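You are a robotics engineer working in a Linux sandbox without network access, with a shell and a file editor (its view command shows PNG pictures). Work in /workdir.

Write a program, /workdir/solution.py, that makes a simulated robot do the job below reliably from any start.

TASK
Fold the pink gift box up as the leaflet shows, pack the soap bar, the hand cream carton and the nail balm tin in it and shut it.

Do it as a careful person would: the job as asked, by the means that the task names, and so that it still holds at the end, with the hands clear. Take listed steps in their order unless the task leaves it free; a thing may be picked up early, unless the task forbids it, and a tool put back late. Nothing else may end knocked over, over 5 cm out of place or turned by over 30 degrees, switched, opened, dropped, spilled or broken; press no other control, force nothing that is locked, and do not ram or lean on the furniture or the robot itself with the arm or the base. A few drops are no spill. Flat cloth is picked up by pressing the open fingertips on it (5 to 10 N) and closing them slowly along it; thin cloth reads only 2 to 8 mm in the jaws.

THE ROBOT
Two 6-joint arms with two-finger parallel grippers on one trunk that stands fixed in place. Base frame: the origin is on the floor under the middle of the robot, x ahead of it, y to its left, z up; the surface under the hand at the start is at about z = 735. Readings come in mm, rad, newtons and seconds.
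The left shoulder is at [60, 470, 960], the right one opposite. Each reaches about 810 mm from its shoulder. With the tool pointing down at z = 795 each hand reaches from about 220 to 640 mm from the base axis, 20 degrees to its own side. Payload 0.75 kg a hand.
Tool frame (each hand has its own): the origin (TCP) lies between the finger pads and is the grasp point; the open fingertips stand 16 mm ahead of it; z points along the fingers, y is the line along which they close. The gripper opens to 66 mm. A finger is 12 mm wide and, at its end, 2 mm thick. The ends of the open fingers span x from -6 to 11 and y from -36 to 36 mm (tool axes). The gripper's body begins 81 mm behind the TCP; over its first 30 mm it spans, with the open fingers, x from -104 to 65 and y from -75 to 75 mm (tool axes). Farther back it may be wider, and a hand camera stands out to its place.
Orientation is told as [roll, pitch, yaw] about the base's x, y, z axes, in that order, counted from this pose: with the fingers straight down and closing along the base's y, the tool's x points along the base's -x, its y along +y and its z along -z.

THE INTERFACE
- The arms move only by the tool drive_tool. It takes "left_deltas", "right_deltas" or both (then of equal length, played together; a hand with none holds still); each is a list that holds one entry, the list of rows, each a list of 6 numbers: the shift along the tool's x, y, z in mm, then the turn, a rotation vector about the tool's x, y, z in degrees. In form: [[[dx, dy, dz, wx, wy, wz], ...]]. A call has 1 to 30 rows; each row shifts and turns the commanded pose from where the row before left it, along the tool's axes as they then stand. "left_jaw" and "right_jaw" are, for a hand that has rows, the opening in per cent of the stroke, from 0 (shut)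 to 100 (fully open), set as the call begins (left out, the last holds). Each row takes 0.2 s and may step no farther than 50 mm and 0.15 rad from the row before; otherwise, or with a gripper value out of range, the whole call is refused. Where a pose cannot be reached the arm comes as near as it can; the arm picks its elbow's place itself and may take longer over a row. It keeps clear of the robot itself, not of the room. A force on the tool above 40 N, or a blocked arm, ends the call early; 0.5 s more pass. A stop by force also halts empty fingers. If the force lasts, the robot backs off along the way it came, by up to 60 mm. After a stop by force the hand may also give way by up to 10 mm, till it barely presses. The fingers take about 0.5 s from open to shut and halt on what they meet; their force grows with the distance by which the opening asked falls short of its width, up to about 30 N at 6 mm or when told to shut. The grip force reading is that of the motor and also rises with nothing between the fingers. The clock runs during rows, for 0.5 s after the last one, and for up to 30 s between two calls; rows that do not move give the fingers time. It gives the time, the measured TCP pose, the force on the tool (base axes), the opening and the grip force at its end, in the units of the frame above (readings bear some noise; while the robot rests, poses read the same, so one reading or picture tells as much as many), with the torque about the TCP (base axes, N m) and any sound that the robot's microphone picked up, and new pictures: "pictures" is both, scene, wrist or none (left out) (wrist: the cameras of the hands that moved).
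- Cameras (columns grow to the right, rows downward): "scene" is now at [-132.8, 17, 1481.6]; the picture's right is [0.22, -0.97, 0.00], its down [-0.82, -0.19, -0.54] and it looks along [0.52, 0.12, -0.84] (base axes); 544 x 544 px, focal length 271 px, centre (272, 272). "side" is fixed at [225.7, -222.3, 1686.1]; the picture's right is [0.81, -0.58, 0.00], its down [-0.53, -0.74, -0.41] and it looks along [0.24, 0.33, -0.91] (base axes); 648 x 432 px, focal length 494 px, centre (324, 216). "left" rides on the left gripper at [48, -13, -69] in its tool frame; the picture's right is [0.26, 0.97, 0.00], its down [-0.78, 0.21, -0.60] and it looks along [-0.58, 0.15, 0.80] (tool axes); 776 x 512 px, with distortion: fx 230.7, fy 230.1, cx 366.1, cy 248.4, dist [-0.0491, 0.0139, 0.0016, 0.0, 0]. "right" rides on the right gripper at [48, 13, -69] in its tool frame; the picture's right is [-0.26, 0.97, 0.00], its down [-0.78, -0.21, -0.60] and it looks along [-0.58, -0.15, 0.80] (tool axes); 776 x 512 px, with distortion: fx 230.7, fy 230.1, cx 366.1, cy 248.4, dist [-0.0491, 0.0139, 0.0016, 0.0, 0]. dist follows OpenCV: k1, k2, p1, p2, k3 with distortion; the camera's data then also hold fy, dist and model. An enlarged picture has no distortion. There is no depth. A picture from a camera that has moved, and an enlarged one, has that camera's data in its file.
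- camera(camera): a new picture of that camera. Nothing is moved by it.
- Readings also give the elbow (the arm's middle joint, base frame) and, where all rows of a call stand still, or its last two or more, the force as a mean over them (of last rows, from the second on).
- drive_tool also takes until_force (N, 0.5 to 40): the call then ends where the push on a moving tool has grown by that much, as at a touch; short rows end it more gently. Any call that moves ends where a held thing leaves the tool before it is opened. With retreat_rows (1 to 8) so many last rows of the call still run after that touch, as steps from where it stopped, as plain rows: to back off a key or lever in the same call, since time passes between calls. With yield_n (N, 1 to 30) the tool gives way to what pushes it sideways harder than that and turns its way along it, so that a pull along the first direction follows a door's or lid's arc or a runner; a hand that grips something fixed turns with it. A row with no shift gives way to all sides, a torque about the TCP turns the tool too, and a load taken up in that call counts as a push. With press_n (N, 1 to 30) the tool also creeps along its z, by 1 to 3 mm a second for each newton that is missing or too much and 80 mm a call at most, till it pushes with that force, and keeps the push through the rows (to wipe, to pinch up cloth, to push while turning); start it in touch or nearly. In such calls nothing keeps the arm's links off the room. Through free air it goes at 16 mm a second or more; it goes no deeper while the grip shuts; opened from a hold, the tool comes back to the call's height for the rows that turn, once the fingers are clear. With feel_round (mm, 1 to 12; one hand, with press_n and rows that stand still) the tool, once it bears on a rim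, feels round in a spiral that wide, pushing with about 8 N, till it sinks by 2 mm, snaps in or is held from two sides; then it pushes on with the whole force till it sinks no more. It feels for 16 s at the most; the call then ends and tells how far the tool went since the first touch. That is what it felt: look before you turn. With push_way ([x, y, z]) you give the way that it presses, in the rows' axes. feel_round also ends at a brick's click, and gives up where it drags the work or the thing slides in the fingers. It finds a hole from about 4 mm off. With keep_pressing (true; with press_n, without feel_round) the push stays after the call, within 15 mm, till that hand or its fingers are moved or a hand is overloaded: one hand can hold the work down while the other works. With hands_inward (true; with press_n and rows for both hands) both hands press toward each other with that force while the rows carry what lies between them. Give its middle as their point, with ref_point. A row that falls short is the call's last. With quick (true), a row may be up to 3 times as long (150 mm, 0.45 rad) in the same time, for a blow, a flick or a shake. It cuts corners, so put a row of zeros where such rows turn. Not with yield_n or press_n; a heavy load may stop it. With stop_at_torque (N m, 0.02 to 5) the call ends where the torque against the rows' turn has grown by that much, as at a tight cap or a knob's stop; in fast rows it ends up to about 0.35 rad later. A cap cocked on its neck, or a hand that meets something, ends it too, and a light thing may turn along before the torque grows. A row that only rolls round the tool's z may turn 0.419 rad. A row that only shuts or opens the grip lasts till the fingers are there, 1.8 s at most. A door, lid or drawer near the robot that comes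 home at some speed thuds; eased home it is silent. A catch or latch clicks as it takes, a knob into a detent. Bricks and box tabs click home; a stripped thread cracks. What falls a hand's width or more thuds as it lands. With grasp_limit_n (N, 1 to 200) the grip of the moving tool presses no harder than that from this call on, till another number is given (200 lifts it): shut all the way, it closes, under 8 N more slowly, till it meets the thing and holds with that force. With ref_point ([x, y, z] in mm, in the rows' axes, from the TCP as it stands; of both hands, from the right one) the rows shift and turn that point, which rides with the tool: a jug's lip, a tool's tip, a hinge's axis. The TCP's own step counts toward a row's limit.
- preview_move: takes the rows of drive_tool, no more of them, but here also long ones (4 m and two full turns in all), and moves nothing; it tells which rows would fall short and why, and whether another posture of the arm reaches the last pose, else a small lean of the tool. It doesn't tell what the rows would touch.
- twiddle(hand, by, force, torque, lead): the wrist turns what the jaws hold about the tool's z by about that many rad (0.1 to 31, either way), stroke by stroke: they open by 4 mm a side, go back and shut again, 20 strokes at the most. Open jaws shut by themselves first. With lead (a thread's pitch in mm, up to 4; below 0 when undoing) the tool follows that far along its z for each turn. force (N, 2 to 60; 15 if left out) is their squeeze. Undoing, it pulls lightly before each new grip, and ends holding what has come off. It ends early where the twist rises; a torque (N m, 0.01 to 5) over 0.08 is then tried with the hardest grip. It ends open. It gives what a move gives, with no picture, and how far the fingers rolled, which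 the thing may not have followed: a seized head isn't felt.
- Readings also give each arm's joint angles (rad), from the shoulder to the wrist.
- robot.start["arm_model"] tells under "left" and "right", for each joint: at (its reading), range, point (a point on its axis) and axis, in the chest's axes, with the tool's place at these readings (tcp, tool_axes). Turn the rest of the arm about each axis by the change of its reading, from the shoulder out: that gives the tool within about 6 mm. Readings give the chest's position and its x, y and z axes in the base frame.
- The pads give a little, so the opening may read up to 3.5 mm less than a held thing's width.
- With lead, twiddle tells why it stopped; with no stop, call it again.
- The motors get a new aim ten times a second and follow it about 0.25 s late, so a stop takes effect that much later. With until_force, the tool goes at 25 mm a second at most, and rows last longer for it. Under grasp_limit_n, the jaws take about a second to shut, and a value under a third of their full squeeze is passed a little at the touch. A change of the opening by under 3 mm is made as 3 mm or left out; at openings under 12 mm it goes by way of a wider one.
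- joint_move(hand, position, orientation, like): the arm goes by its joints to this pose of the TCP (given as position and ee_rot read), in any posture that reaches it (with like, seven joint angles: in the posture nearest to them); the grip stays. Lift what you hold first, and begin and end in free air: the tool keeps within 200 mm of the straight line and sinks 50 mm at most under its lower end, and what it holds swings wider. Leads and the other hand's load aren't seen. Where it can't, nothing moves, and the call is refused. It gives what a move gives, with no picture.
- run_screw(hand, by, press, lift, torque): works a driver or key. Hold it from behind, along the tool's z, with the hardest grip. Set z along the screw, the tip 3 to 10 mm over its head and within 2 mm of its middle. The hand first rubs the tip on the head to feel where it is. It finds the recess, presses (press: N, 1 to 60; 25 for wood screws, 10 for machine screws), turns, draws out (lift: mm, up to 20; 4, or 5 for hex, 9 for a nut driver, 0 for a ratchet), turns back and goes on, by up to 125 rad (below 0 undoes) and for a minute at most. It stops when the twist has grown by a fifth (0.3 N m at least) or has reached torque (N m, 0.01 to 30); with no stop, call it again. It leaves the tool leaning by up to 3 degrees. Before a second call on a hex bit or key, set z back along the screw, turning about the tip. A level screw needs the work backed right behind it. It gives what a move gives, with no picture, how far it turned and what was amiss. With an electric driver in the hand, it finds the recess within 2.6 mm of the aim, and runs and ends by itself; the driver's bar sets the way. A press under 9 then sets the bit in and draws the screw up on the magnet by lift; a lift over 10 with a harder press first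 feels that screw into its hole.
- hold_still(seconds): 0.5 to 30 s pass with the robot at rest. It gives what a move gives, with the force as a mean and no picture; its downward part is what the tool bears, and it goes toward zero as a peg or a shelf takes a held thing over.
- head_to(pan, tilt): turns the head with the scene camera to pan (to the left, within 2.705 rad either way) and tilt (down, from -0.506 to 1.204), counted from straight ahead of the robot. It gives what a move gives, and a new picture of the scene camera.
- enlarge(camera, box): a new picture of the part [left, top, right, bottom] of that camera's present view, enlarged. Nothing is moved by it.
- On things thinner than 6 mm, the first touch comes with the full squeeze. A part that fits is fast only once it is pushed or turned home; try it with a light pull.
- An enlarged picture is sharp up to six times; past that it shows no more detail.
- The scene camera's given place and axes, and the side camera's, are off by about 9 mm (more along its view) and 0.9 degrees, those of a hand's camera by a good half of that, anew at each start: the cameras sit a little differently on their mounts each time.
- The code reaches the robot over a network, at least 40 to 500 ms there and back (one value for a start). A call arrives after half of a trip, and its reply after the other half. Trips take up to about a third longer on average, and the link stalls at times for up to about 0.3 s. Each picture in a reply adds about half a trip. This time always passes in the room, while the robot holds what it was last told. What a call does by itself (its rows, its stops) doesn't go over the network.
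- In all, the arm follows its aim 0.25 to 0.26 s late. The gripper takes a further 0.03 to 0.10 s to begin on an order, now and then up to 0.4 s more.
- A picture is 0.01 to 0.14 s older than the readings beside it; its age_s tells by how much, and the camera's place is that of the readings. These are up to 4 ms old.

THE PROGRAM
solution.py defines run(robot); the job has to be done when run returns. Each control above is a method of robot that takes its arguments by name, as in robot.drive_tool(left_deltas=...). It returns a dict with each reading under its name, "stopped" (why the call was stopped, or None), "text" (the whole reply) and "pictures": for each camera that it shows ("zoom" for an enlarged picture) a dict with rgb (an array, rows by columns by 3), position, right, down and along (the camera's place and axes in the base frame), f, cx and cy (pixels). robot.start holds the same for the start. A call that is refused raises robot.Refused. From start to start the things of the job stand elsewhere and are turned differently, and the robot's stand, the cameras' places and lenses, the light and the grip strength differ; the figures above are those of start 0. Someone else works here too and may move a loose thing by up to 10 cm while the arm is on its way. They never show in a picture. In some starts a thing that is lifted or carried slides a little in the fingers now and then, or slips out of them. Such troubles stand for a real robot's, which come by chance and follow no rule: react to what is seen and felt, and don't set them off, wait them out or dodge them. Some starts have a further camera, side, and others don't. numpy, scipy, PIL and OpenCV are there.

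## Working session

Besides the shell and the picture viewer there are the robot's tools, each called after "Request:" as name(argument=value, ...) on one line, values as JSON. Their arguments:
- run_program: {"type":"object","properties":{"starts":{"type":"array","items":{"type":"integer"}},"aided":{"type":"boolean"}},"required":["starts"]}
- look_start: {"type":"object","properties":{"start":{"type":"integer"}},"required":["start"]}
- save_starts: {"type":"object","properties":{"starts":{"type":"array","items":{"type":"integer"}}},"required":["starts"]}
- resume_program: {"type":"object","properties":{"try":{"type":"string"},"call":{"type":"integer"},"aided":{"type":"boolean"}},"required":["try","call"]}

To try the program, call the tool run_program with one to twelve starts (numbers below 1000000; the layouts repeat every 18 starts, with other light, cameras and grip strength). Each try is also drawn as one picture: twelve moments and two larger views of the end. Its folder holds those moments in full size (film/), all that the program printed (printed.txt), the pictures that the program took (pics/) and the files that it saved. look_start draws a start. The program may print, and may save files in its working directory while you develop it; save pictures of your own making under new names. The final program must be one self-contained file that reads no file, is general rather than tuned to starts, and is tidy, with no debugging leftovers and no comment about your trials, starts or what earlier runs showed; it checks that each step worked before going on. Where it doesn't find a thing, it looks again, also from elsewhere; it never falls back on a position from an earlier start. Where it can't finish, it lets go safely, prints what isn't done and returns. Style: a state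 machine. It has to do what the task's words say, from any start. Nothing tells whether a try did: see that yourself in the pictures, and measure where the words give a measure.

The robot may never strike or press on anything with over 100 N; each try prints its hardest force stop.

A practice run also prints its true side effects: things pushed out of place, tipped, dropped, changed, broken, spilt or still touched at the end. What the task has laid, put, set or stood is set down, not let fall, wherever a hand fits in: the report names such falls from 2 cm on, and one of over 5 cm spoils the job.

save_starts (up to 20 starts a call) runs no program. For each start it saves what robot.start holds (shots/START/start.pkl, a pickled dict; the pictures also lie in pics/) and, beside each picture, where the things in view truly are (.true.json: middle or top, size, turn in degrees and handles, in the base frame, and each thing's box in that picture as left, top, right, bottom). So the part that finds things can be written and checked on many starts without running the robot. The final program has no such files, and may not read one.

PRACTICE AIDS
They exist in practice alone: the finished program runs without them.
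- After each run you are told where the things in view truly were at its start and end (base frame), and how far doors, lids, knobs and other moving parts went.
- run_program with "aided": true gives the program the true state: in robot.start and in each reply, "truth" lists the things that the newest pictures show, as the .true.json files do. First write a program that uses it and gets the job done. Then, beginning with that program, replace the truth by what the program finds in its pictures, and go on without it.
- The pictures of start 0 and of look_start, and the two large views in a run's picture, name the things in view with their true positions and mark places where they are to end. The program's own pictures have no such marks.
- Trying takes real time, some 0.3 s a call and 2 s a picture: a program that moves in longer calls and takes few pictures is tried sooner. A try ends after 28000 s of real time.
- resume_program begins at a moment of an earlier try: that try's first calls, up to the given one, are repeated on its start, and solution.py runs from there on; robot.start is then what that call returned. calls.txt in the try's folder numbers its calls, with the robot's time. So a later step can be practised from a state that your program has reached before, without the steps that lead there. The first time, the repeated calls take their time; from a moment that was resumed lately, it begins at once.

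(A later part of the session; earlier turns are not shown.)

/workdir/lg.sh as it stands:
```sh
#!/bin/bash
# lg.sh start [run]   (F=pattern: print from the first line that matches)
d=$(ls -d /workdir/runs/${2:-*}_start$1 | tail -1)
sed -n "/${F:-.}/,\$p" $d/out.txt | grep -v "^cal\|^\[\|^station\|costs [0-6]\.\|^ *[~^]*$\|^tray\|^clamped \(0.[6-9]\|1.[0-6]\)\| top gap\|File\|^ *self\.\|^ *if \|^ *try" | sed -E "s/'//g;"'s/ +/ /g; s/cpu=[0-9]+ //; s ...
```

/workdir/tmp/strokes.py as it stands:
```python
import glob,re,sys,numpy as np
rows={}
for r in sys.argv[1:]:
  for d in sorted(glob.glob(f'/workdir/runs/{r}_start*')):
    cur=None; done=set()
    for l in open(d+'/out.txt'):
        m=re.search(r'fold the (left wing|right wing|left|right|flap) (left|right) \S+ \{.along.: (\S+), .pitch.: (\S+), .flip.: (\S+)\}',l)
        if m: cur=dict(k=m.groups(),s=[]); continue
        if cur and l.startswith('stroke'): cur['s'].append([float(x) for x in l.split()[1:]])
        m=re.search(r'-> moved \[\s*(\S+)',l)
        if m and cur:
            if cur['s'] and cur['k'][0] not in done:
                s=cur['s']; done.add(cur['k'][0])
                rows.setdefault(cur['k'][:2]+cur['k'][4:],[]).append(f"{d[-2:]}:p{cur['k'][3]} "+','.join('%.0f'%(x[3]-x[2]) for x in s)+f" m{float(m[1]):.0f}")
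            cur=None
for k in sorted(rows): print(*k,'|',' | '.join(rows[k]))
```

```bash
cd /workdir && cat src/m_job.py; cat dev/e4.py; cat dev/e1.py; cat dev/devkit.py
```

```text
# ---------------------------------------------------------------- doing one step

FEW_STATIONS, ALL_STATIONS = ([box_pose(*station) for station in product(
    range(267, 451, 12 * step), range(-84, 421, 16 * step), range(-172, 21, 8 * step))] for step in (2, 1))
EASY, DRAG_COST, HOPELESS = 7.0, 3.0, 40.0


class Worker(Finder):
    """Does a move where the box lies, or first drags the box to a place that suits the move better."""

    def __init__(self, robot):
        super().__init__(robot)
        self.home, self.tries, self.alarmed = None, Counter(), False

    def attempt(self, *moves):
        """Does the easiest of the moves, or a drag in its stead, and looks at the outcome."""
        cost, plans, move = min(((*self.team(move, self.carton.pose, HOPELESS), move) for move in moves),
                                key=lambda choice: choice[0])
        self.say(move.what, "costs", round(cost, 1))
        cost += HOPELESS * self.is_trapped()
        if cost > EASY and any(self.carton.angles[wall] > 60 for wall in SIDES):
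            plans = self.find_station(move, FEW_STATIONS, min(cost - DRAG_COST, HOPELESS)) or plans \
                or self.find_station(move, ALL_STATIONS, HOPELESS)
        if not plans:
            raise Trouble(f"no hand can {move.what}")
        self.report(plans)
        self.tries[plans[0].move.what] += 1
        self.guesses = [outcome.at(self.carton.pose @ outcome.pose) for outcome in plans[0].move.outcomes] + [self.carton]
        plans[0].move.perform(self, *plans)
        self.alarmed = False
        self.step_back(plans[0].arm)

    def step_back(self, first):
        self.park(first, self.other(first))
        self.look()
        if self.carton.angles["lid"] < 70:
            self.find_things()

    def let_go(self):
        """Lets go of whatever the hands hold and backs them off; gives the higher hand."""
        arms = sorted(self.arms.values(), key=lambda arm: -arm.true_pose()(TIP)[2])
        for arm in arms:
            pose, arm.laden = arm.true_pose(), False
            if pose(TIP)[2] < TABLE + 180:
                self.move(arm, jaw=max(arm.gap + 8, 16), push=NO_PUSH, rest=3, grasp_limit_n=FULL_GRIP)
                self.move(arm, drawn_back(pose, 35).shifted(25 * UP), speed=8)
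        return arms[0]

    def is_trapped(self):
        """Whether the tray lies on the blank."""
        return bool(self.tray.pose) and self.tray.solid().distance(self.carton.points()) < 2

    def crowding(self, points, margin):
        """For each fixture and for the table's edge, how many of the points come within the margin."""
        return np.array([(fixture.distances(points) < margin).sum() for fixture in self.fixtures.values()]
                        + [(on_grid(self.brink, points[points[:, 2] < TABLE + 8]) < margin).sum()])

    def find_station(self, move, stations, limit):
        """The plan for dragging the box to a near place where the move costs less than the limit."""
        points, best, patience = self.box.points()[::3], [], 150
        tray = self.carton.pose.inv() @ self.tray.pose if self.is_trapped() else None
        twists = np.array([self.home.twist_to(place) for place in stations])
        tolls = (twists[:, :3] ** 2).sum(1) / 130 ** 2 + 0.7 * twists[:, 5] ** 2
        for i in np.argsort(tolls):
            toll, place = tolls[i], stations[i]
            if toll >= limit or not patience:
                break
            if self.free(place(points[::8])) < 8 or self.crowding(place(points), 8).any():
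                continue
            patience -= bool(best)
            cost = toll + self.team(move, place, limit - toll)[0]
            lane = cost < limit and self.find_lane(points, place)
            if lane:
                extra, plans = self.team(drag(self.box, lane, tray), self.carton.pose, min(HOPELESS, (limit - cost) / 0.2))
                if plans:
                    limit, best = cost + 0.2 * extra - 0.7, plans
                    self.say("station", xyy(place), round(toll, 1), round(cost - toll, 1), round(extra, 1), len(stations))
        return best

    def find_lane(self, points, goal):
        """Places in the box frame that lead to the goal, along which the box runs into nothing."""
        here = self.carton.pose
        twist, shares = here.twist_to(goal), np.linspace(0, 1, 11)
        for hub, haste in product((60, 220, -100), (1, 2.5, 0.4)):
            hub = hub * Y_AXIS
            lane = [tool_pose(here(hub) + (goal(hub) - here(hub)) * share, rot(twist[3:] * share ** haste) @ here.R, hub)
                    for share in shares]
            if (np.diff([self.crowding(place(points), 4) for place in lane], axis=0) <= 0).all():
                return [here.inv() @ place for place in lane]
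        return None

    def approach(self, plan, load=()):
        """Takes a hand to the start of a plan. The plan follows the box if that has shifted a little meanwhile."""
        self.travel(plan.arm, plan.path[0], None if len(load) else plan.way.gaps[0], load)
        tracker = plan.move.in_sight and self.tracker(self.carton)
        if tracker and len(tracker.features(self.carton)[0]) > 70:
            found = tracker.refine(tracker.slide(self.carton), [])
            shift = np.linalg.norm((found.pose @ plan.way.poses[1]).p - plan.poses[1].p)
            self.hovered(tracker, found, shift)
            if shift < 8 and tracker.agreement(found) > 0.45:
                self.carton = max((self.carton, found), key=tracker.score)
            elif not self.alarmed:
                self.alarmed = True
                raise Trouble("the box is no longer where it was")
        plan.place = self.carton.pose
        return plan.poses


# ---------------------------------------------------------------- the job

EARS = [f"{side} {end} ear" for side in SIDES for end in ("front", "back")]
WINGS = [f"{side} wing" for side in SIDES]


class Job(Worker):
    """The states of the job. Each does one step and returns the next state; it moves on once its result is seen."""

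    def short(self, names, angle):
        return [name for name in names if self.carton.angles[name] < angle]

    def survey(self):
        for arm in self.arms.values():
            arm.mount = find_mount(self.robot.start["pictures"][arm.side], arm.sign)[0]
            arm.errors = np.zeros_like(arm.errors)
        self.park(*self.arms.values())
        self.head_error = Pose()
        self.turn_head(0.05, 0.92)
        view = self.zoom(vec(560, 120, TABLE), 640)
        self.carton = Carton(find_blank(view)[0])
        self.fixtures["easel"] = Solid(find_easel(view)[0](EASEL))
        if not self.calibrate():
            raise Trouble("the cameras don't agree on the blank")
        self.home = self.carton.pose
        view = self.zoom(vec(560, 120, TABLE), 640)
        self.fixtures["easel"] = Solid(find_easel(view)[0](EASEL))
        self.brink, self.head.grey = find_brink(view), find_grey(view)
        self.find_things()
        return self.fold_side_walls

    def fold_side_walls(self):
        walls = self.short(SIDES, 78)
        if not walls:
            return self.fold_ears
        self.attempt(*[Fold(self.box, wall, 150, 27.5) for wall in walls])
        return self.fold_side_walls

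    def fold_ears(self):
        ears = self.short(EARS, 78)
        if not ears:
            return self.fold_front_wall
        self.attempt(*[Lead.swivel(self.box, ear, 148) for ear in ears])
        return self.fold_ears

    def fold_front_wall(self):
        angles = self.carton.angles
        if angles["front"] == 90 and (self.clicks or self.tries["roll the front wall in"] > 2):
            return self.fold_back_wall
        if angles["front"] < 22:
            self.attempt(Lead.tip_forward(self.box, 66))
        elif angles["rim"] + angles["inner"] < 25:
            self.attempt(Curl(self.box))
        else:
            self.attempt(Roll(self.box))
        return self.fold_front_wall

    def fold_back_wall(self):
        if self.carton.angles["floor"] > 25:
            return self.fold_wings_and_flap
        self.attempt(Lead.rock("fold the back wall", self.box, 86, 42))
        return self.fold_back_wall

    def fold_wings_and_flap(self):
        moves = [Fold(self.box, wing, 162, 34) for wing in self.short(WINGS, 88)] \
            or [Fold(self.box, flap, 112, 22) for flap in self.short(["flap"], 56)]
        if not moves:
            return self.set_upright
        self.attempt(*moves)
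        return self.fold_wings_and_flap

    def set_upright(self):
        if not self.carton.angles["floor"]:
            return self.pack_gifts
        self.attempt(Lead.rock("set the box upright", self.box, 0))
        return self.set_upright

    def is_packed(self, gift):
        """Whether a gift lies in the box, clear of where the lid's wings and flap go, as far as that could be mended."""
        if not gift.seat:
            return False
        corners = gift.seat(gift.corners)[:, :2]
        return np.abs(corners - np.clip(corners, *FLOOR_SPACE)).max() < 3.5 or self.tries["shift the " + gift.name] > 1

    def pack_gifts(self):
        for gift in self.gifts:
            if not gift.seen:
                self.seek(gift)
        gift = next((gift for gift in self.gifts if not self.is_packed(gift)), None)
        if not gift:
            return self.shut_lid
        self.tries["shift the " + gift.name] += bool(gift.seat)
        packed = [Solid(other.seat(other.corners)) for other in self.gifts if other.seat and other is not gift]
        shunned = self.carton.pose(inside_points(self.box, packed))
        picks = sorted((self.team(Pick(gift, side, shunned), gift.pose) for side in SIDES), key=lambda pick: pick[0])
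        self.say("picks", [(float(round(cost, 1)), plans and (plans[0].arm.side, plans[0].way.pitch)) for cost, plans in picks])
        moves = [Place(self.box, gift, plans[0], packed) for cost, plans in picks if cost < picks[0][0] + 3]
        if not moves:
            raise Trouble(f"no hand reaches the {gift.name}")
        self.attempt(*moves)
        return self.pack_gifts

    def shut_lid(self):
        self.attempt(Shut(self.box))
        if self.carton.angles["lid"] < 70:
            return self.pack_gifts
        return self.shut_lid if self.short(["back", "lid"], 82) else None


STEPS = {"survey": "finding the things", "fold_side_walls": "the side walls", "fold_ears": "the ears",
         "fold_front_wall": "the front wall", "fold_back_wall": "the back wall", "fold_wings_and_flap": "the lid's wings and flap",
         "set_upright": "setting the box upright", "pack_gifts": "packing the gifts", "shut_lid": "shutting the lid"}
MOST_VISITS, MOST_TROUBLES = 30, 7


def run(robot):
    job = Job(robot)
    state, trouble, visits, troubles = job.survey, None, Counter(), Counter()
    while state and visits[state] < MOST_VISITS and troubles[state] < MOST_TROUBLES:
        visits[state] += 1
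        try:
            if trouble and state != job.survey:
                job.step_back(job.let_go())
            state, trouble = state(), None
        except (Trouble, robot.Refused) as error:
            trouble = error
            troubles[state] += 1
    if state:
        with suppress(Trouble, robot.Refused):
            first = job.let_go()
            job.park(first, job.other(first))
        left = list(STEPS.values())[list(STEPS).index(state.__name__):]
        print(f"Not done: {', '.join(left)} ({trouble or 'a step kept failing'}).")
    else:
        print("The box is folded, packed and shut.")
def run(robot):
    j=resume(Aided,robot); move=j.move; lift=Fold.lift; S={}
    def traced(arm,*poses,**o):
        chunks=[poses[:1],poses[1:3],poses[3:]] if len(poses)==8 else [poses]
        for k,c in enumerate(chunks):
            move(arm,*c,**({**o,'rest':0} if k<len(chunks)-1 else o)); pr(arm,len(c))
    def pr(arm,tag):
        f=S['f']; rel=j.carton.pose.inv()@arm.true_pose(); s=np.sign(rel.R[:,1]@f.out); F=j.carton.pose.R.T@arm.force; gap=arm.gap; r=j.robot.last
        Mo=j.carton.pose.R.T@vec(*r[arm.side+'_wrist_torque']); g=r[arm.side+'_gripper_force']
        j.robot.camera(camera='scene'); T=truth_of(j.robot.last); c=truth_carton(T,j.carton.at(j.M.inv()@j.carton.pose)); b=((j.carton.pose.inv()@j.M@c.pose)(f.middle)-f.middle)@f.out
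        a,o=rel(pad(-s,gap))-f.middle,rel(pad(s,gap))-f.middle
        say(tag,'gap %.1f g%.0f in %.1f z%.1f out z%.1f roll %.1f | box %.1f ang %.0f | F %.1f %.1f M %.2f'%(gap,g,b-a@f.out,a[2],o[2],np.degrees(np.arcsin(s*rel.R[2,1])),b,c.angles[f.what[9:]],F@f.out,F[2],Mo@f.axis),''.join('-0+'[int(h)+1] for h in arm.heading))
    def lift2(self,job,arm,pose):
        S['f']=self; job.move=traced; pr(arm,'start'); say('Jz',arm.jacobian(arm.q)[1][2],'Jout',(j.carton.pose.R@self.out)@arm.jacobian(arm.q)[1][:3]); lift(self,job,arm,pose); raise RuntimeError
    Fold.lift=lift2
    try: drive(j,STATE(j))
    except Exception: say(traceback.format_exc()[-60:])
STATE=lambda j:j.fold_side_walls
def run(robot):
    j=Aided(Count(robot))
    try: drive(j,j.survey)
    except Exception: say(traceback.format_exc()[-900:])


import pickle,time,traceback
np.set_printoptions(suppress=True,linewidth=200,precision=1)
OUT=open('out.txt','w')
def say(*a): print(*[round(float(x),1) if isinstance(x,(float,np.floating)) else x for x in a],file=OUT); OUT.flush()
Motion.say=lambda s,*a:None if a[0]=='search' and float(a[-1])>0.35 and s.robot.n>60 else say(*a)
NAMES={'pink gift box '+k:v for k,v in {'left side':'left','right side':'right','front wall':'front','wall top':'rim','inner wall':'inner','back wall':'back','lid':'lid','lid flap':'flap','left lid wing':'left wing','right lid wing':'right wing','left front ear':'left front ear','right front ear':'right front ear','left back ear':'left back ear','right back ear':'right back ear'}.items()}
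def xyy(p): return np.r_[p.p[:2],bearing_of(p.R[:,0])]
def brief(ang): return ' '.join(f"{''.join(w[0] for w in k.split()) if ' ' in k else k[:3]}={ang[k]:.0f}" for k in PANELS if abs(ang.get(k,0))>1.5)
class Count:
    def __init__(s,r,n=0): s._r=r; s.n=n; s.start=r.start; s.Refused=r.Refused; s.last=r.start; s.T={t['name']:t for t in r.start.get('truth',[])}; s.clock=0
    def __getattr__(s,k):
        f=getattr(s._r,k)
        def g(**kw):
            s.n+=1; r=s.last=f(**kw); s.clock=r.get('clock',s.clock)
            s.T.update({t['name']:t for t in r.get('truth') or []})
            if r.get('heard'): say('SOUND',s.n,r['heard'])
            if r.get('stopped') or 'out of reach' in r.get('text',''): say('HALT',s.n,r['stopped'],[l for l in r['text'].split('\n') if 'reach' in l])
            return r
        return g
def _plain(o,memo,skip=('robot','reply','rgb','smooth','light','pink')):
    if isinstance(o,dict): return {'__d':[(_plain(k,memo,skip),_plain(v,memo,skip)) for k,v in o.items()]}
    if isinstance(o,(list,tuple)): return type(o)(_plain(v,memo,skip) for v in o)
    if type(o).__name__ in globals() and hasattr(o,'__dict__') and not isinstance(o,np.ndarray):
        if id(o) in memo: return {'__r':id(o)}
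        memo[id(o)]=1
        return {'__c':type(o).__name__,'id':id(o),'v':_plain({k:v for k,v in o.__dict__.items() if k not in skip},memo,skip)}
    return o
def _build(o,memo):
    if isinstance(o,dict):
        if '__d' in o: return {_build(k,memo):_build(v,memo) for k,v in o['__d']}
        if '__r' in o: return memo[o['__r']]
        x=memo[o['id']]=object.__new__(globals()[o['__c']]); x.__dict__.update(_build(o['v'],memo)); return x
    if isinstance(o,(list,tuple)): return type(o)(_build(v,memo) for v in o)
    return o
def dump(m,name):
    import zlib
    open(f'ck_{name}_{m.robot.n}.pkl','wb').write(zlib.compress(pickle.dumps(_plain({k:(np.uint8(np.minimum(v,40)) if k=='brink' else v) for k,v in m.__dict__.items() if k not in('robot','reply')},{}))))
def resume(cls,robot):
    import base64,zlib
    m=cls.__new__(cls); m.__dict__.update(_build(pickle.loads(zlib.decompress(base64.b64decode(CK))),{})); m.robot=Count(robot,CKN); m.tries=Counter(m.tries); m.tally=[]; return m
def keep(name,view,extra=None):
    d={k:getattr(view,k) for k in('focal','centre','dist')}; d.update(p=view.pose.p,R=view.pose.R,png=cv2.imencode('.png',view.rgb)[1],extra=extra)
    open(name+'.pkl','wb').write(pickle.dumps(d))
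def report(s,plans):
    s.what=plans[0].move.what; s.tally=getattr(s,'tally',[])+[s.what]
    if s.tally.count(s.what)>(12 if 'move the box'==s.what else 4 if isinstance(plans[0].move,Fold) else 2): raise RuntimeError('too many tries')
    for p in plans: say('  ',s.robot.n,'t=%d'%s.robot.clock,'cpu=%d'%time.process_time(),p.move.what,p.arm.side,p.cost+p.tightness,{k:v for k,v in p.way.__dict__.items() if np.isscalar(v) and k!='effort'},p.way.poses[1](TIP).round().astype(int),p.way.poses[1].R[:2,2])
Motion.report=report
Motion.measured=Motion.probe=Motion.seen=lambda s,*a:None
def why(j,move,place,n=2):
    say('why',move.what,'squeeze',j.free(place(move.swept)))
    for side in move.sides:
        arm=j.arms[side]; costs,paths,elbows=j.reach(move,place,arm); rows=[]
        for i in np.argsort(costs)[:min(150,np.isfinite(costs).sum())]:
            p=Plan(arm,move,move.ways[i],place,paths[i],elbows[i],costs[i]); T=[]
            for pose,gap,bulk,st in zip(p.way.poses,p.way.gaps,p.bulk,move.stages):
                fa=bulk[-7:]
                T.append([pose(BODY_POINTS)[:,2].min()-6,j.free((place@pose)(hand_points(round(gap))),move.meets)-4,j.free(fa)-FOREARM+5,hand_distance(pose,gap,st.shunned)*2-2,hand_distance(pose,gap,st.everything,False)-4,cdist(fa,place(st.everything[::8])).min(initial=120)-FOREARM])
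            rows.append((np.min(T),p,np.array(T)))
        say(' ',side,'reachable',np.isfinite(costs).sum(),'of',len(costs))
        for r,p,T in sorted(rows,key=lambda x:-x[0])[:n]: say('   ',p.cost,p.way.poses[1](TIP),p.way.poses[1].R[:,2],'table,fix,forefix,finger,body,fore',T.min(0),T.argmin(0))
def truth_carton(T,old):
    ang={NAMES[n]:t['now'] for n,t in T.items() if n in NAMES}; b=T.get('pink gift box')
    c=Carton(Pose(),{**old.angles,**ang}); obs=[]
    if b: c.angles['floor']=c.angles['back'] if b['tilt']>10 and abs(b['tilt']-c.angles['back'])<4 else 0
    for n,t in T.items():
        k=NAMES.get(n,'')
        if k in('front','back','lid','left','right') or 'ear' in k:
            o=np.array(PANELS[k][3]); obs.append((c.frame(k)(vec(*(o.min(0)+o.max(0))/2,0)),vec(*t['centre'])))
    if len(obs)<2: return c.at(old.pose)
    A,B=np.array(obs).swapaxes(0,1)
    return c.at(box_pose(*least_squares(lambda x:(box_pose(*x)(A)-B)[:,:2].ravel(),xyy(old.pose)).x))
def truth_of(reply): return {t['name']:t for t in reply.get('truth') or []}
def probe(s,arm,*tag):
    gap,force=arm.gap,s.carton.pose.R.T@arm.force
    s.robot.camera(camera=arm.side)
    T=truth_of(s.robot.last); b=T.get('pink gift box'); inv=s.carton.pose.inv()@s.M
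    say('    ',*tag,'gap',gap,'F',force,'|',b and (inv(b['centre']),b['tilt']),brief({NAMES[n]:t['now'] for n,t in T.items() if n in NAMES}),
        [(n[:4],(arm.true_pose().inv()@s.M)(t['centre']),round((t['yaw']-bearing_of(arm.true_pose().R[:,1]))%180-90),t['tilt']) for n,t in T.items() if 'gift' not in n and np.linalg.norm(s.M(t['centre'])-arm.true_pose().p)<60])
class Aided(Job):
    M=None
    def probe(s,arm,*tag): say('    ',*tag,'gap',arm.gap,'F',s.carton.pose.R.T@arm.force)
    def shot(s,view,name,**extra):
        keep(f'{name}_{s.robot.n:04d}',view,dict(T=truth_of(s.robot.last),M=(s.M.p,s.M.R),balls=[s.bulk(a) for a in s.arms.values()],box=(xyy(s.carton.pose),s.carton.angles),**extra))
    def seen(s,t,best,guesses):
        T=truth_of(s.robot.last)
        if s.M is None: s.M=s.carton.pose@truth_carton(T,s.carton).pose.inv()
        s.shot(t.view,'look',what=getattr(s,'what',''),guesses=[(xyy(g.pose),g.angles) for g in guesses],best=(xyy(best.pose),best.angles))
        true=truth_carton(T,best.at(s.M.inv()@best.pose)); true=true.at(s.M@true.pose)
        say('  -> moved',xyy(guesses[0].pose.inv()@best.pose),'%.2f'%t.agreement(best),brief({k:v for k,v in best.angles.items() if abs(v-guesses[-1].angles[k])>3}),*(['| err',xyy(true.pose.inv()@best.pose),brief({k:d for k in PANELS if abs(d:=best.angles[k]-true.angles[k])>3})] if T else []))
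    def hovered(s,t,found,shift):
        s.shot(t.view,'hover',what=s.what); T=truth_of(s.robot.last); true=s.M@truth_carton(T,found.at(s.M.inv()@found.pose)).pose
        if shift>1.2 or t.agreement(found)<0.7: say('    hover',len(t.features(found)[0]),'%.2f'%t.agreement(found),xyy(s.carton.pose.inv()@found.pose),'err',xyy(true.inv()@found.pose))
    def measured(s,g,view,guess,fits):
        t=truth_of(s.robot.last).get(g.name); M=s.M or Pose(); hand=view.size[0]>600
        if s.M: s.shot(view,'gift',name_=g.name,guess=(guess.p,guess.R),stance=g.stance,laden=any(a.laden for a in s.arms.values()))
        sh,st,p=max(fits,key=lambda f:f[0])
        say('     hand' if hand else '     scene',g.name[:4],*['%.2f'%f[0] for f in fits[:2]],*(['in box',xyy(s.carton.pose.inv()@p)] if s.is_in_box(p) else []),*(['moved',(guess.inv()@p).p] if hand else []),
            *(['err',p((0,0,g.size[2]/2))-M(t['centre']),0 if g.round else (xyy(p)[2]-xyy(M)[2]-t['yaw']+90)%180-90,t['tilt']] if t else []))
def drive(j,state,stop=None,most=22):
    count={}; trouble=None
    while state and state.__name__!=stop:
        n=state.__name__; count[n]=count.get(n,0)+1
        if n!='survey' and not trouble: dump(j,n)
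        if count[n]>most: say('GIVING UP in',n); return
        try:
            if trouble and n!='survey': j.step_back(j.let_go())
            state,trouble=state(),None
            if n=='survey': j.look()
        except (Trouble,j.robot.Refused) as e:
            say('TROUBLE',j.robot.n,e); count[n]+=4; trouble=e
    say('END',j.robot.n,j.robot.clock,time.process_time())
def whyteam(j,move,place):
    say('at',xyy(place))
    for side in move.sides:
        arm=j.arms[side]; works=[p for p in j.rank(move,place,arm) if j.tightness(p)<99]
        for h,sl in move.helpers if works else ():
            hs=[p for p in j.rank(h,place,j.other(arm)) if j.tightness(p)<99]
            b=max([(apart(p.bulk,w.bulk[sl]),p,w) for p in hs for w in works[:12]],key=lambda k:k[0],default=None)
            say(' ',side,'works',len(works),min(w.cost+w.tightness for w in works),h.what,len(hs),b and (round(b[0],1),b[1].way.poses[1](TIP),b[1].way.poses[1].R[:,2],round(b[1].cost,1),b[2].way.poses[1].R[:,2]))
        if not works: say(' ',side,'no work; ranked',len(j.rank(move,place,arm)))
View.grey=1.0; Thing.fallen=False
def snap(j,name,spot=(0,-80,40),reach=130):
    cv2.imwrite(f'snap_{j.robot.n:04d}_{name}.png',j.zoom(j.carton.pose(spot),reach).rgb[...,::-1])
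```

```bash
cd /workdir && cat runs/055_start34/out.txt | cut -c1-170 | head -50; python3 tmp/strokes.py 050 054 | cut -c1-200
```

```text
fold the right costs 2.1
   50 t=0 cpu=0 fold the right left 2.1 {'along': 0, 'pitch': -12, 'flip': -1} [110  -5   3] [-0.  -0.2]
start gap 64.4 g0 in 9.3 z5.7 out z3.2 roll -2.2 | box -0.2 ang -0 | F -5.9 19.5 M 0.62 -+++--
Jz [  -0.  -432.  -194.1   26.3   29.8   -0. ] Jout [ 147.4 -188.7 -363.5   88.9 -167.5   -0. ]
1 gap 62.2 g2 in 7.4 z4.8 out z3.2 roll -1.4 | box -0.2 ang 0 | F 7.5 11.3 M 0.28 --++--
0 gap 57.5 g6 in 4.9 z4.4 out z3.1 roll -1.4 | box -1.7 ang -0 | F 6.7 12.0 M -0.04 --++--
stroke 9.5 0 61.0 57.5
1 gap 56.6 g6 in 3.8 z4.8 out z8.8 roll 4.0 | box -4.5 ang 6 | F 6.3 13.1 M -0.42 --++--
2 gap 56.3 g6 in 3.5 z5.4 out z17.6 roll 12.7 | box -5.0 ang 16 | F 6.9 12.5 M -0.36 --++--
5 gap 44.9 g0 in 4.1 z5.5 out z30.3 roll 34.3 | box -6.3 ang 4 | F -3.5 16.4 M -0.31 -++++-
1 gap 53.1 g0 in 4.1 z5.6 out z35.2 roll 34.5 | box -6.6 ang 4 | F 3.3 13.0 M -0.05 -++-++
1 gap 64.7 g0 in 3.7 z5.4 out z41.5 roll 34.4 | box -7.7 ang 4 | F -6.1 17.7 M -0.55 +----+
1 gap 64.8 g0 in 2.1 z5.6 out z3.2 roll -2.1 | box -7.1 ang 4 | F -6.4 18.4 M 0.58 ++--++
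1 gap 55.4 g0 in -3.0 z4.6 out z8.1 roll 3.7 | box -11.6 ang 3 | F 6.5 11.9 M -0.33 --++--
0 gap 41.0 g1 in -3.9 z4.5 out z6.5 roll 2.9 | box -11.2 ang 0 | F -0.4 16.6 M -0.45 --++--
stroke 9.5 18.8 56.6 41.0
1 gap 39.3 g0 in -4.1 z5.0 out z7.6 roll 3.8 | box -11.4 ang 0 | F 8.0 11.9 M -0.19 --++--
2 gap 38.9 g0 in -3.8 z5.2 out z13.7 roll 13.0 | box -11.9 ang 0 | F 6.4 12.5 M -0.20 --++--
5 gap 38.6 g0 in -2.2 z5.3 out z27.0 roll 35.0 | box -13.3 ang 3 | F -3.4 19.0 M -0.22 -++++-
1 gap 51.0 g0 in -1.8 z4.8 out z33.0 roll 34.1 | box -13.4 ang 3 | F -4.4 17.8 M -0.31 +----+
1 gap 64.1 g0 in -2.1 z5.5 out z41.4 roll 34.5 | box -13.4 ang 3 | F -5.2 18.5 M -0.42 +----+
1 gap 64.7 g0 in -3.5 z5.8 out z3.9 roll -1.8 | box -12.5 ang 3 | F -5.1 18.4 M 0.60 ++--++
1 gap 47.5 g0 in -6.7 z4.7 out z7.9 roll 3.9 | box -14.7 ang 0 | F 6.0 12.2 M -0.30 --++--
0 gap 33.0 g1 in -7.3 z4.7 out z6.3 roll 2.9 | box -14.6 ang 0 | F -1.4 17.6 M -0.35 --++--
stroke 9.5 34 49.3 33.0
1 gap 31.2 g0 in -7.2 z4.6 out z6.8 roll 4.1 | box -15.0 ang 0 | F 6.6 11.8 M -0.16 --++--
2 gap 30.8 g0 in -7.1 z4.9 out z11.6 roll 12.9 | box -16.9 ang 0 | F 5.8 11.7 M -0.14 --++--
5 gap 31.4 g0 in -6.5 z5.9 out z23.6 roll 35.3 | box -17.4 ang 0 | F 0.6 17.9 M -0.15 -++++-
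1 gap 41.4 g0 in -6.0 z5.1 out z28.0 roll 34.4 | box -17.6 ang 0 | F -3.4 17.5 M -0.23 +----+
1 gap 52.5 g0 in -5.9 z5.3 out z34.6 roll 34.4 | box -17.6 ang 0 | F -1.2 15.1 M -0.23 +----+
1 gap 64.0 g0 in -6.3 z5.9 out z41.9 roll 34.7 | box -17.8 ang 0 | F 0.0 13.8 M -0.21 +----+
1 gap 65.1 g0 in -7.3 z5.1 out z2.9 roll -2.0 | box -17.1 ang 3 | F -4.5 16.8 M 0.58 ++--++
                            ^^^^^^^^^^^^^^^^^^
RuntimeError

flap left 1 | 18:p0 1,5,-15 m-0 | 19:p0 -2,2,-2,-14 m5 | 22:p0 -1,3,-2,-15 m0 | 25:p0 1,-2,-15 m0 | 26:p12 -0,-2,-16 m1 | 27:p0 1,4,-15 m0 | 23:p0 -2,-17,3,-0,-4 m7 | 29:p0 1,-4,-5,-6,-14 m-1 | 35:p0 
flap right -1 | 32:p0 -0,-1,-16 m-0
left left 1 | 18:p0 -0,-2,-15 m2 | 19:p0 1,-1,-15 m4 | 20:p-12 1,0,-15 m1 | 21:p0 -1,-2,-15 m4 | 22:p0 -2,-0,-2,-3 m-0 | 24:p0 -1,-2,-15 m4 | 25:p12 1,-0,-15 m16 | 26:p12 -0,-1,-16 m2 | 27:p0 0,-1,-16
left right 1 | 28:p-12 -1,0,-2,-1,-2 m5
left wing left -1 | 18:p0 -3,-1,-2,-15 m4 | 20:p0 -0,-3,-14 m5 | 22:p0 -4,-1,-2,-15 m9 | 24:p0 0,-2,-15 m5 | 26:p0 -1,2,2,-4,-16 m5 | 27:p0 1,-2,-15 m8 | 35:p12 -2,-2,-2,-16 m10 | 38:p0 -2,-0,-2,-4,-5
left wing left 1 | 19:p-12 -2,0,1,-8 m5 | 25:p12 -2,2,0,-17 m4 | 23:p-24 -2,-3,-3,-16 m12 | 28:p0 0,-2,-15 m2 | 29:p12 -1,-1,-1 m-1 | 32:p-12 0,-2,-16 m3 | 42:p-12 1,-2,-16 m2 | 48:p12 -1,-2,-3,-17 m9
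right left -1 | 22:p-12 -1,-8,-2,-3,-9 m-13 | 26:p-24 -0,-0,-0,-6,-14 m-30 | 30:p-24 -0,-3,-15 m-6 | 31:p-12 -3,-6,-16 m-17 | 33:p-24 -4,-16,-15 m-28 | 34:p-12 -3,-5,-0,-1,-1 m-12 | 35:p-24 -1,-3,-0,2
right left 1 | 25:p24 -1,-0,-1,-2,-15 m-11 | 29:p12 -4,-4,-0,-0,-1 m-9
right right -1 | 18:p12 -0,0,-15 m-1 | 19:p24 -1,-2,-15 m-2 | 20:p12 1,0,-16 m0 | 21:p12 0,2,1,-15 m3 | 24:p12 -1,-3,-16 m-0 | 23:p12 2,1,-1,-1,-16 m-11 | 28:p0 -0,-1,-1,-16 m2 | 32:p0 -1,-2,-16 m-2 |
right right 1 | 27:p12 -0,-2,-16 m-0
right wing left -1 | 18:p-24 -0,-3,-14 m-10 | 19:p-12 -6,-10,-8 m-37 | 20:p0 -5,-10,-7,-9 m-30 | 24:p-12 -2,-11,-7,-7,-9 m-59 | 27:p-24 -2,-6,-14 m-14 | 23:p-12 -4,-8,-7,-5,-6 m-59 | 38:p0 -4,-12,-16 
right wing left 1 | 22:p0 -4,-10,-7,-8 m-10 | 25:p0 -2,-4,-15 m-0 | 26:p0 -2,1,-10 m-2 | 28:p0 -3,-6,-6,-10 m-2 | 29:p0 -4,-7,-6,-6,-7 m-10 | 35:p0 -3,-1,-4,-8,-7 m-7 | 48:p0 -5,-16,-16 m-10
right wing right -1 | 32:p0 -3,-2,-2,-8 m-12
```

```bash
cd /workdir && sed -n 1,75p src/e_box.py
```

```text
# ---------------------------------------------------------------- the blank
# Box frame: origin on the table under the floor's middle, x to the right, y toward the lid.

CARD = 1.5
HALF_X, HALF_Y, HEIGHT = 86.0, 59.5, 52.0
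SET_SHARE = 0.615  # the share of a bend that a crease keeps


def both_halves(half):
    return half + [(-x, y) for x, y in reversed(half)]


def make_panels():
    """name: (parent, a point of the hinge, the hinge's axis, outline in the flat blank)."""
    panels = {
        "floor": (None, (0, 59.5), (-1, 0), both_halves([(86, -59.5), (86, 59.5)])),
        "front": ("floor", (0, -59.5), (-1, 0), both_halves([(86, -111.5), (86, -59.5)])),
        "rim": ("front", (0, -111.5), (-1, 0), both_halves([(84.4, -116.2), (84.4, -111.5)])),
        "inner": ("rim", (0, -116.2), (-1, 0), both_halves([(31, -167.1), (33, -169.2), (63, -169.2), (65, -167.1),
                                                             (82, -167.1), (84.4, -116.2)])),
        "back": ("floor", (0, 59.5), (1, 0), both_halves([(86, 59.5), (86, 111.5)])),
        "lid": ("back", (0, 111.5), (1, 0), both_halves([(82.6, 111.5), (82.6, 224)])),
        "flap": ("lid", (0, 224), (1, 0), both_halves([(78.5, 224), (66.6, 269.3)])),
    }
    for side, s in (("left", -1), ("right", 1)):
        def mirrored(outline, sy=1):
            return [(s * x, sy * y) for x, y in outline][::s * sy]
        ear = [(88, 57.2), (137.2, 57.2), (137.3, 96.2), (127.3, 116.4), (88, 116.4)]
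        wing = [(82.6, 117.2), (92.5, 119.9), (100.4, 125.2), (107.6, 132.9), (115.9, 144.4), (127.6, 167.3),
                (127.6, 203), (82.6, 220.5)]
        wall = [(86, -57.2), (138.5, -57.2), (138.5, 57.2), (86, 57.2)]
        panels[side] = ("floor", (s * 86, 0), (0, -s), mirrored(wall))
        panels[side + " front ear"] = (side, (0, -57.2), (-1, 0), mirrored(ear, -1))
        panels[side + " back ear"] = (side, (0, 57.2), (1, 0), mirrored(ear))
        panels[side + " wing"] = ("lid", (s * 82.6, 0), (0, -s), mirrored(wing))
    return panels


PANELS = make_panels()
OUTLINE = np.array(both_halves([
    (31, -167.1), (33, -169.2), (63, -169.2), (65, -167.1), (82, -167.1), (84.4, -116.6), (88, -116.4),
    (127.3, -116.4), (137.3, -96.2), (137.2, -57), (138.5, -57), (138.5, 57), (137.2, 57), (137.3, 96.2),
    (127.3, 116.4), (88, 116.4), (82.6, 117.2), (92.5, 119.9), (100.4, 125.2), (107.6, 132.9), (115.9, 144.4),
    (127.6, 167.3), (127.6, 203), (82.6, 220.5), (78.5, 224), (66.6, 269.3)]))


def outline_samples(polygon, step=4.0):
    """Points along a counter-clockwise polygon, clear of its corners, with the edges' directions."""
    points, directions = [], []
    for a, b in zip(polygon, np.roll(polygon, -1, 0)):
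        length = np.linalg.norm(b - a)
        if length > 8:
            for share in np.linspace(2.5 / length, 1 - 2.5 / length, max(2, int(length / step))):
                points.append(a + (b - a) * share)
                directions.append((b - a) / length)
    return np.array(points), np.array(directions)


def box_pose(x, y, yaw):
    return Pose((x, y, TABLE), turn(UP, yaw))


def panel_points(outline):
    """Points on a panel: close together along its rim, wider apart inside."""
    outline = np.array(outline, float)
    rim = [a + (b - a) * share for a, b in zip(outline, np.roll(outline, -1, 0))
           for share in np.arange(0, 1, 4 / max(4, np.linalg.norm(b - a)))]
    (x0, y0), (x1, y1) = outline.min(0), outline.max(0)
    inside = [(x, y) for x in np.arange(x0 + 5, x1, 9) for y in np.arange(y0 + 5, y1, 9)
              if cv2.pointPolygonTest(outline.astype(np.float32), (x, y), True) > 2]
    return np.c_[rim + inside, np.zeros(len(rim + inside))]
```

```bash
cd /workdir && for s in 29 32 48; do grep -B5 "^HALT" runs/054_start$s/out.txt | grep -v "^     \|costs" | cut -c1-230; echo; done
```

```text
   378 t=971 cpu=83 roll the front wall in right 0.0 {} [  40 -127   61] [0. 0.]
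   378 t=971 cpu=83 hold the box down left 0.2 {} [-70  84   7] [-0.1 -0.2]
   378 t=971 cpu=83 hold the box down left 4.0 {} [-70 -56  60] [ 0.2 -0.1]
    hover 365 0.72 [ 1.  -1.1  0.1] err [1.2 0.6 0.1]
HALT 399 stopped in row 1 (right hand): the held thing left the tool; the commanded pose is now the measured one []
--
   539 t=1349 cpu=100 fold the left wing left 1.1 {'along': 0, 'pitch': 12, 'flip': 1} [-101  180    3] [ 0.  -0.2]
stroke 12.4 0 56.4 55.4
stroke 12.4 20.7 51.9 51.3
stroke 12.4 34 46.3 44.9
HALT 563 stopped in row 1 (left hand): the force on the tool passed its limit at 47 N (the readings are from after the stop); the commanded pose is now the measured one []
TROUBLE 563 the left hand was stopped: stopped in row 1 (left hand): the force on the tool passed its limit at 47 N (the readings are from after the stop); the commanded pose is now the measured one
  -> moved [-0.9 -0.  -0. ] 0.80 lw=34 | err [-0.3 -0.2 -0.3] lbe=-4
   568 t=1431 cpu=102 fold the left wing left 1.1 {'along': 0, 'pitch': 12, 'flip': 1} [-101  180    3] [ 0.  -0.2]
stroke 12.7 34.0 46.6 32.2
HALT 580 stopped in row 1 (left hand): the force on the tool passed its limit at 46 N (the readings are from after the stop); the commanded pose is now the measured one []

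stroke 14.4 34 48.3 40.3
  -> moved [-11.6  -2.2  -0.1] 0.84 rw=37 | err [-2.1  1.3 -0.1] 
   496 t=1181 cpu=76 fold the right wing right 0.3 {'along': 0, 'pitch': 0, 'flip': -1} [101 185   2] [-0.  0.]
stroke 14.4 37.1 46.7 31.2
HALT 508 stopped in row 1 (right hand): the force on the tool passed its limit at 46 N (the readings are from after the stop); the commanded pose is now the measured one []

  -> moved [-1.8 -1.9  0.2] 0.77 fro=64 lef=90 | err [1.5 0.6 0.2] rim=-49
   414 t=945 cpu=71 bend the front wall's top right 1.3 {'flip': 1} [-20 -92  88] [0.  0.2]
   414 t=945 cpu=71 hold the box down left 0.2 {} [65 80  8] [-0.  -0.3]
HALT 428 stopped in row 2 (right hand): the held thing left the tool; the commanded pose is now the measured one []
--
  -> moved [ 2.2  7.1 -2. ] 0.82 fro=25 rim=58 | err [1.4 0.4 0.1] 
   441 t=1003 cpu=75 roll the front wall in right 0.0 {} [  40 -137   49] [0. 0.]
   441 t=1003 cpu=75 hold the box down left 0.2 {} [-66  80   8] [-0.1 -0.2]
   441 t=1003 cpu=75 hold the box down left 2.7 {} [-70 -56  60] [ 0.2 -0.1]
HALT 459 stopped in row 2 (right hand): the force on the tool passed its limit at 47 N (the readings are from after the stop); the commanded pose is now the measured one []
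```

```bash
cd /workdir && for a in "29 559 563" "29 576 580" "32 504 508" "48 456 459"; do set -- $a; awk -v a=$2 -v b=$3 '$1+0>=a && $1+0<=b' runs/054_start$1/calls.txt | cut -c1-200; echo; done; F="^ *441" W=150 ./lg.sh 48 054 | head -12
```

```text
559 1407.2 s drive_tool
560 1409.7 s drive_tool
561 1415.7 s drive_tool
562 1421.2 s drive_tool
563 1422.2 s drive_tool

576 1447.6 s drive_tool
577 1449.8 s drive_tool
578 1452.1 s drive_tool
579 1457.7 s drive_tool
580 1458.8 s drive_tool

504 1197.7 s drive_tool
505 1200.0 s drive_tool
506 1201.7 s drive_tool
507 1207.2 s drive_tool
508 1208.1 s drive_tool

456 1031.6 s drive_tool
457 1032.6 s drive_tool
458 1033.6 s drive_tool
459 1034.5 s drive_tool

 441 roll front wall in right 0.0 [40 -137 49] [0 0]
 441 pin left 0.2 [-66 80 8] [-0.1 -0.2]
 441 pin left 2.7 [-70 -56 60] [0.2 -0.1]
HALT 459 stopped in row 2 right hand: force on tool passed its limit at 47 N 
TROUBLE 459 right hand was stopped: stopped in row 2 right hand: force on tool passed its limit at 47 N 
 -> [8.7 0.5 1] 0.86 fro=45 rim=65 | err [1.1 0.5 -0] rim=6 inn=-6
 467 roll front wall in right 0.1 [40 -100 72] [0 0]
 467 pin left 0.2 [-66 80 8] [-0.1 -0.2]
 467 pin left 1.1 [-70 -56 60] [0.2 -0.1]
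 pinched gap 6.0 F [1.9 4.5 -0.3]
SOUND 500 click click
 -> [0.3 0.7 -0.1] 0.83 | err [1 0.8 0.1] 
```

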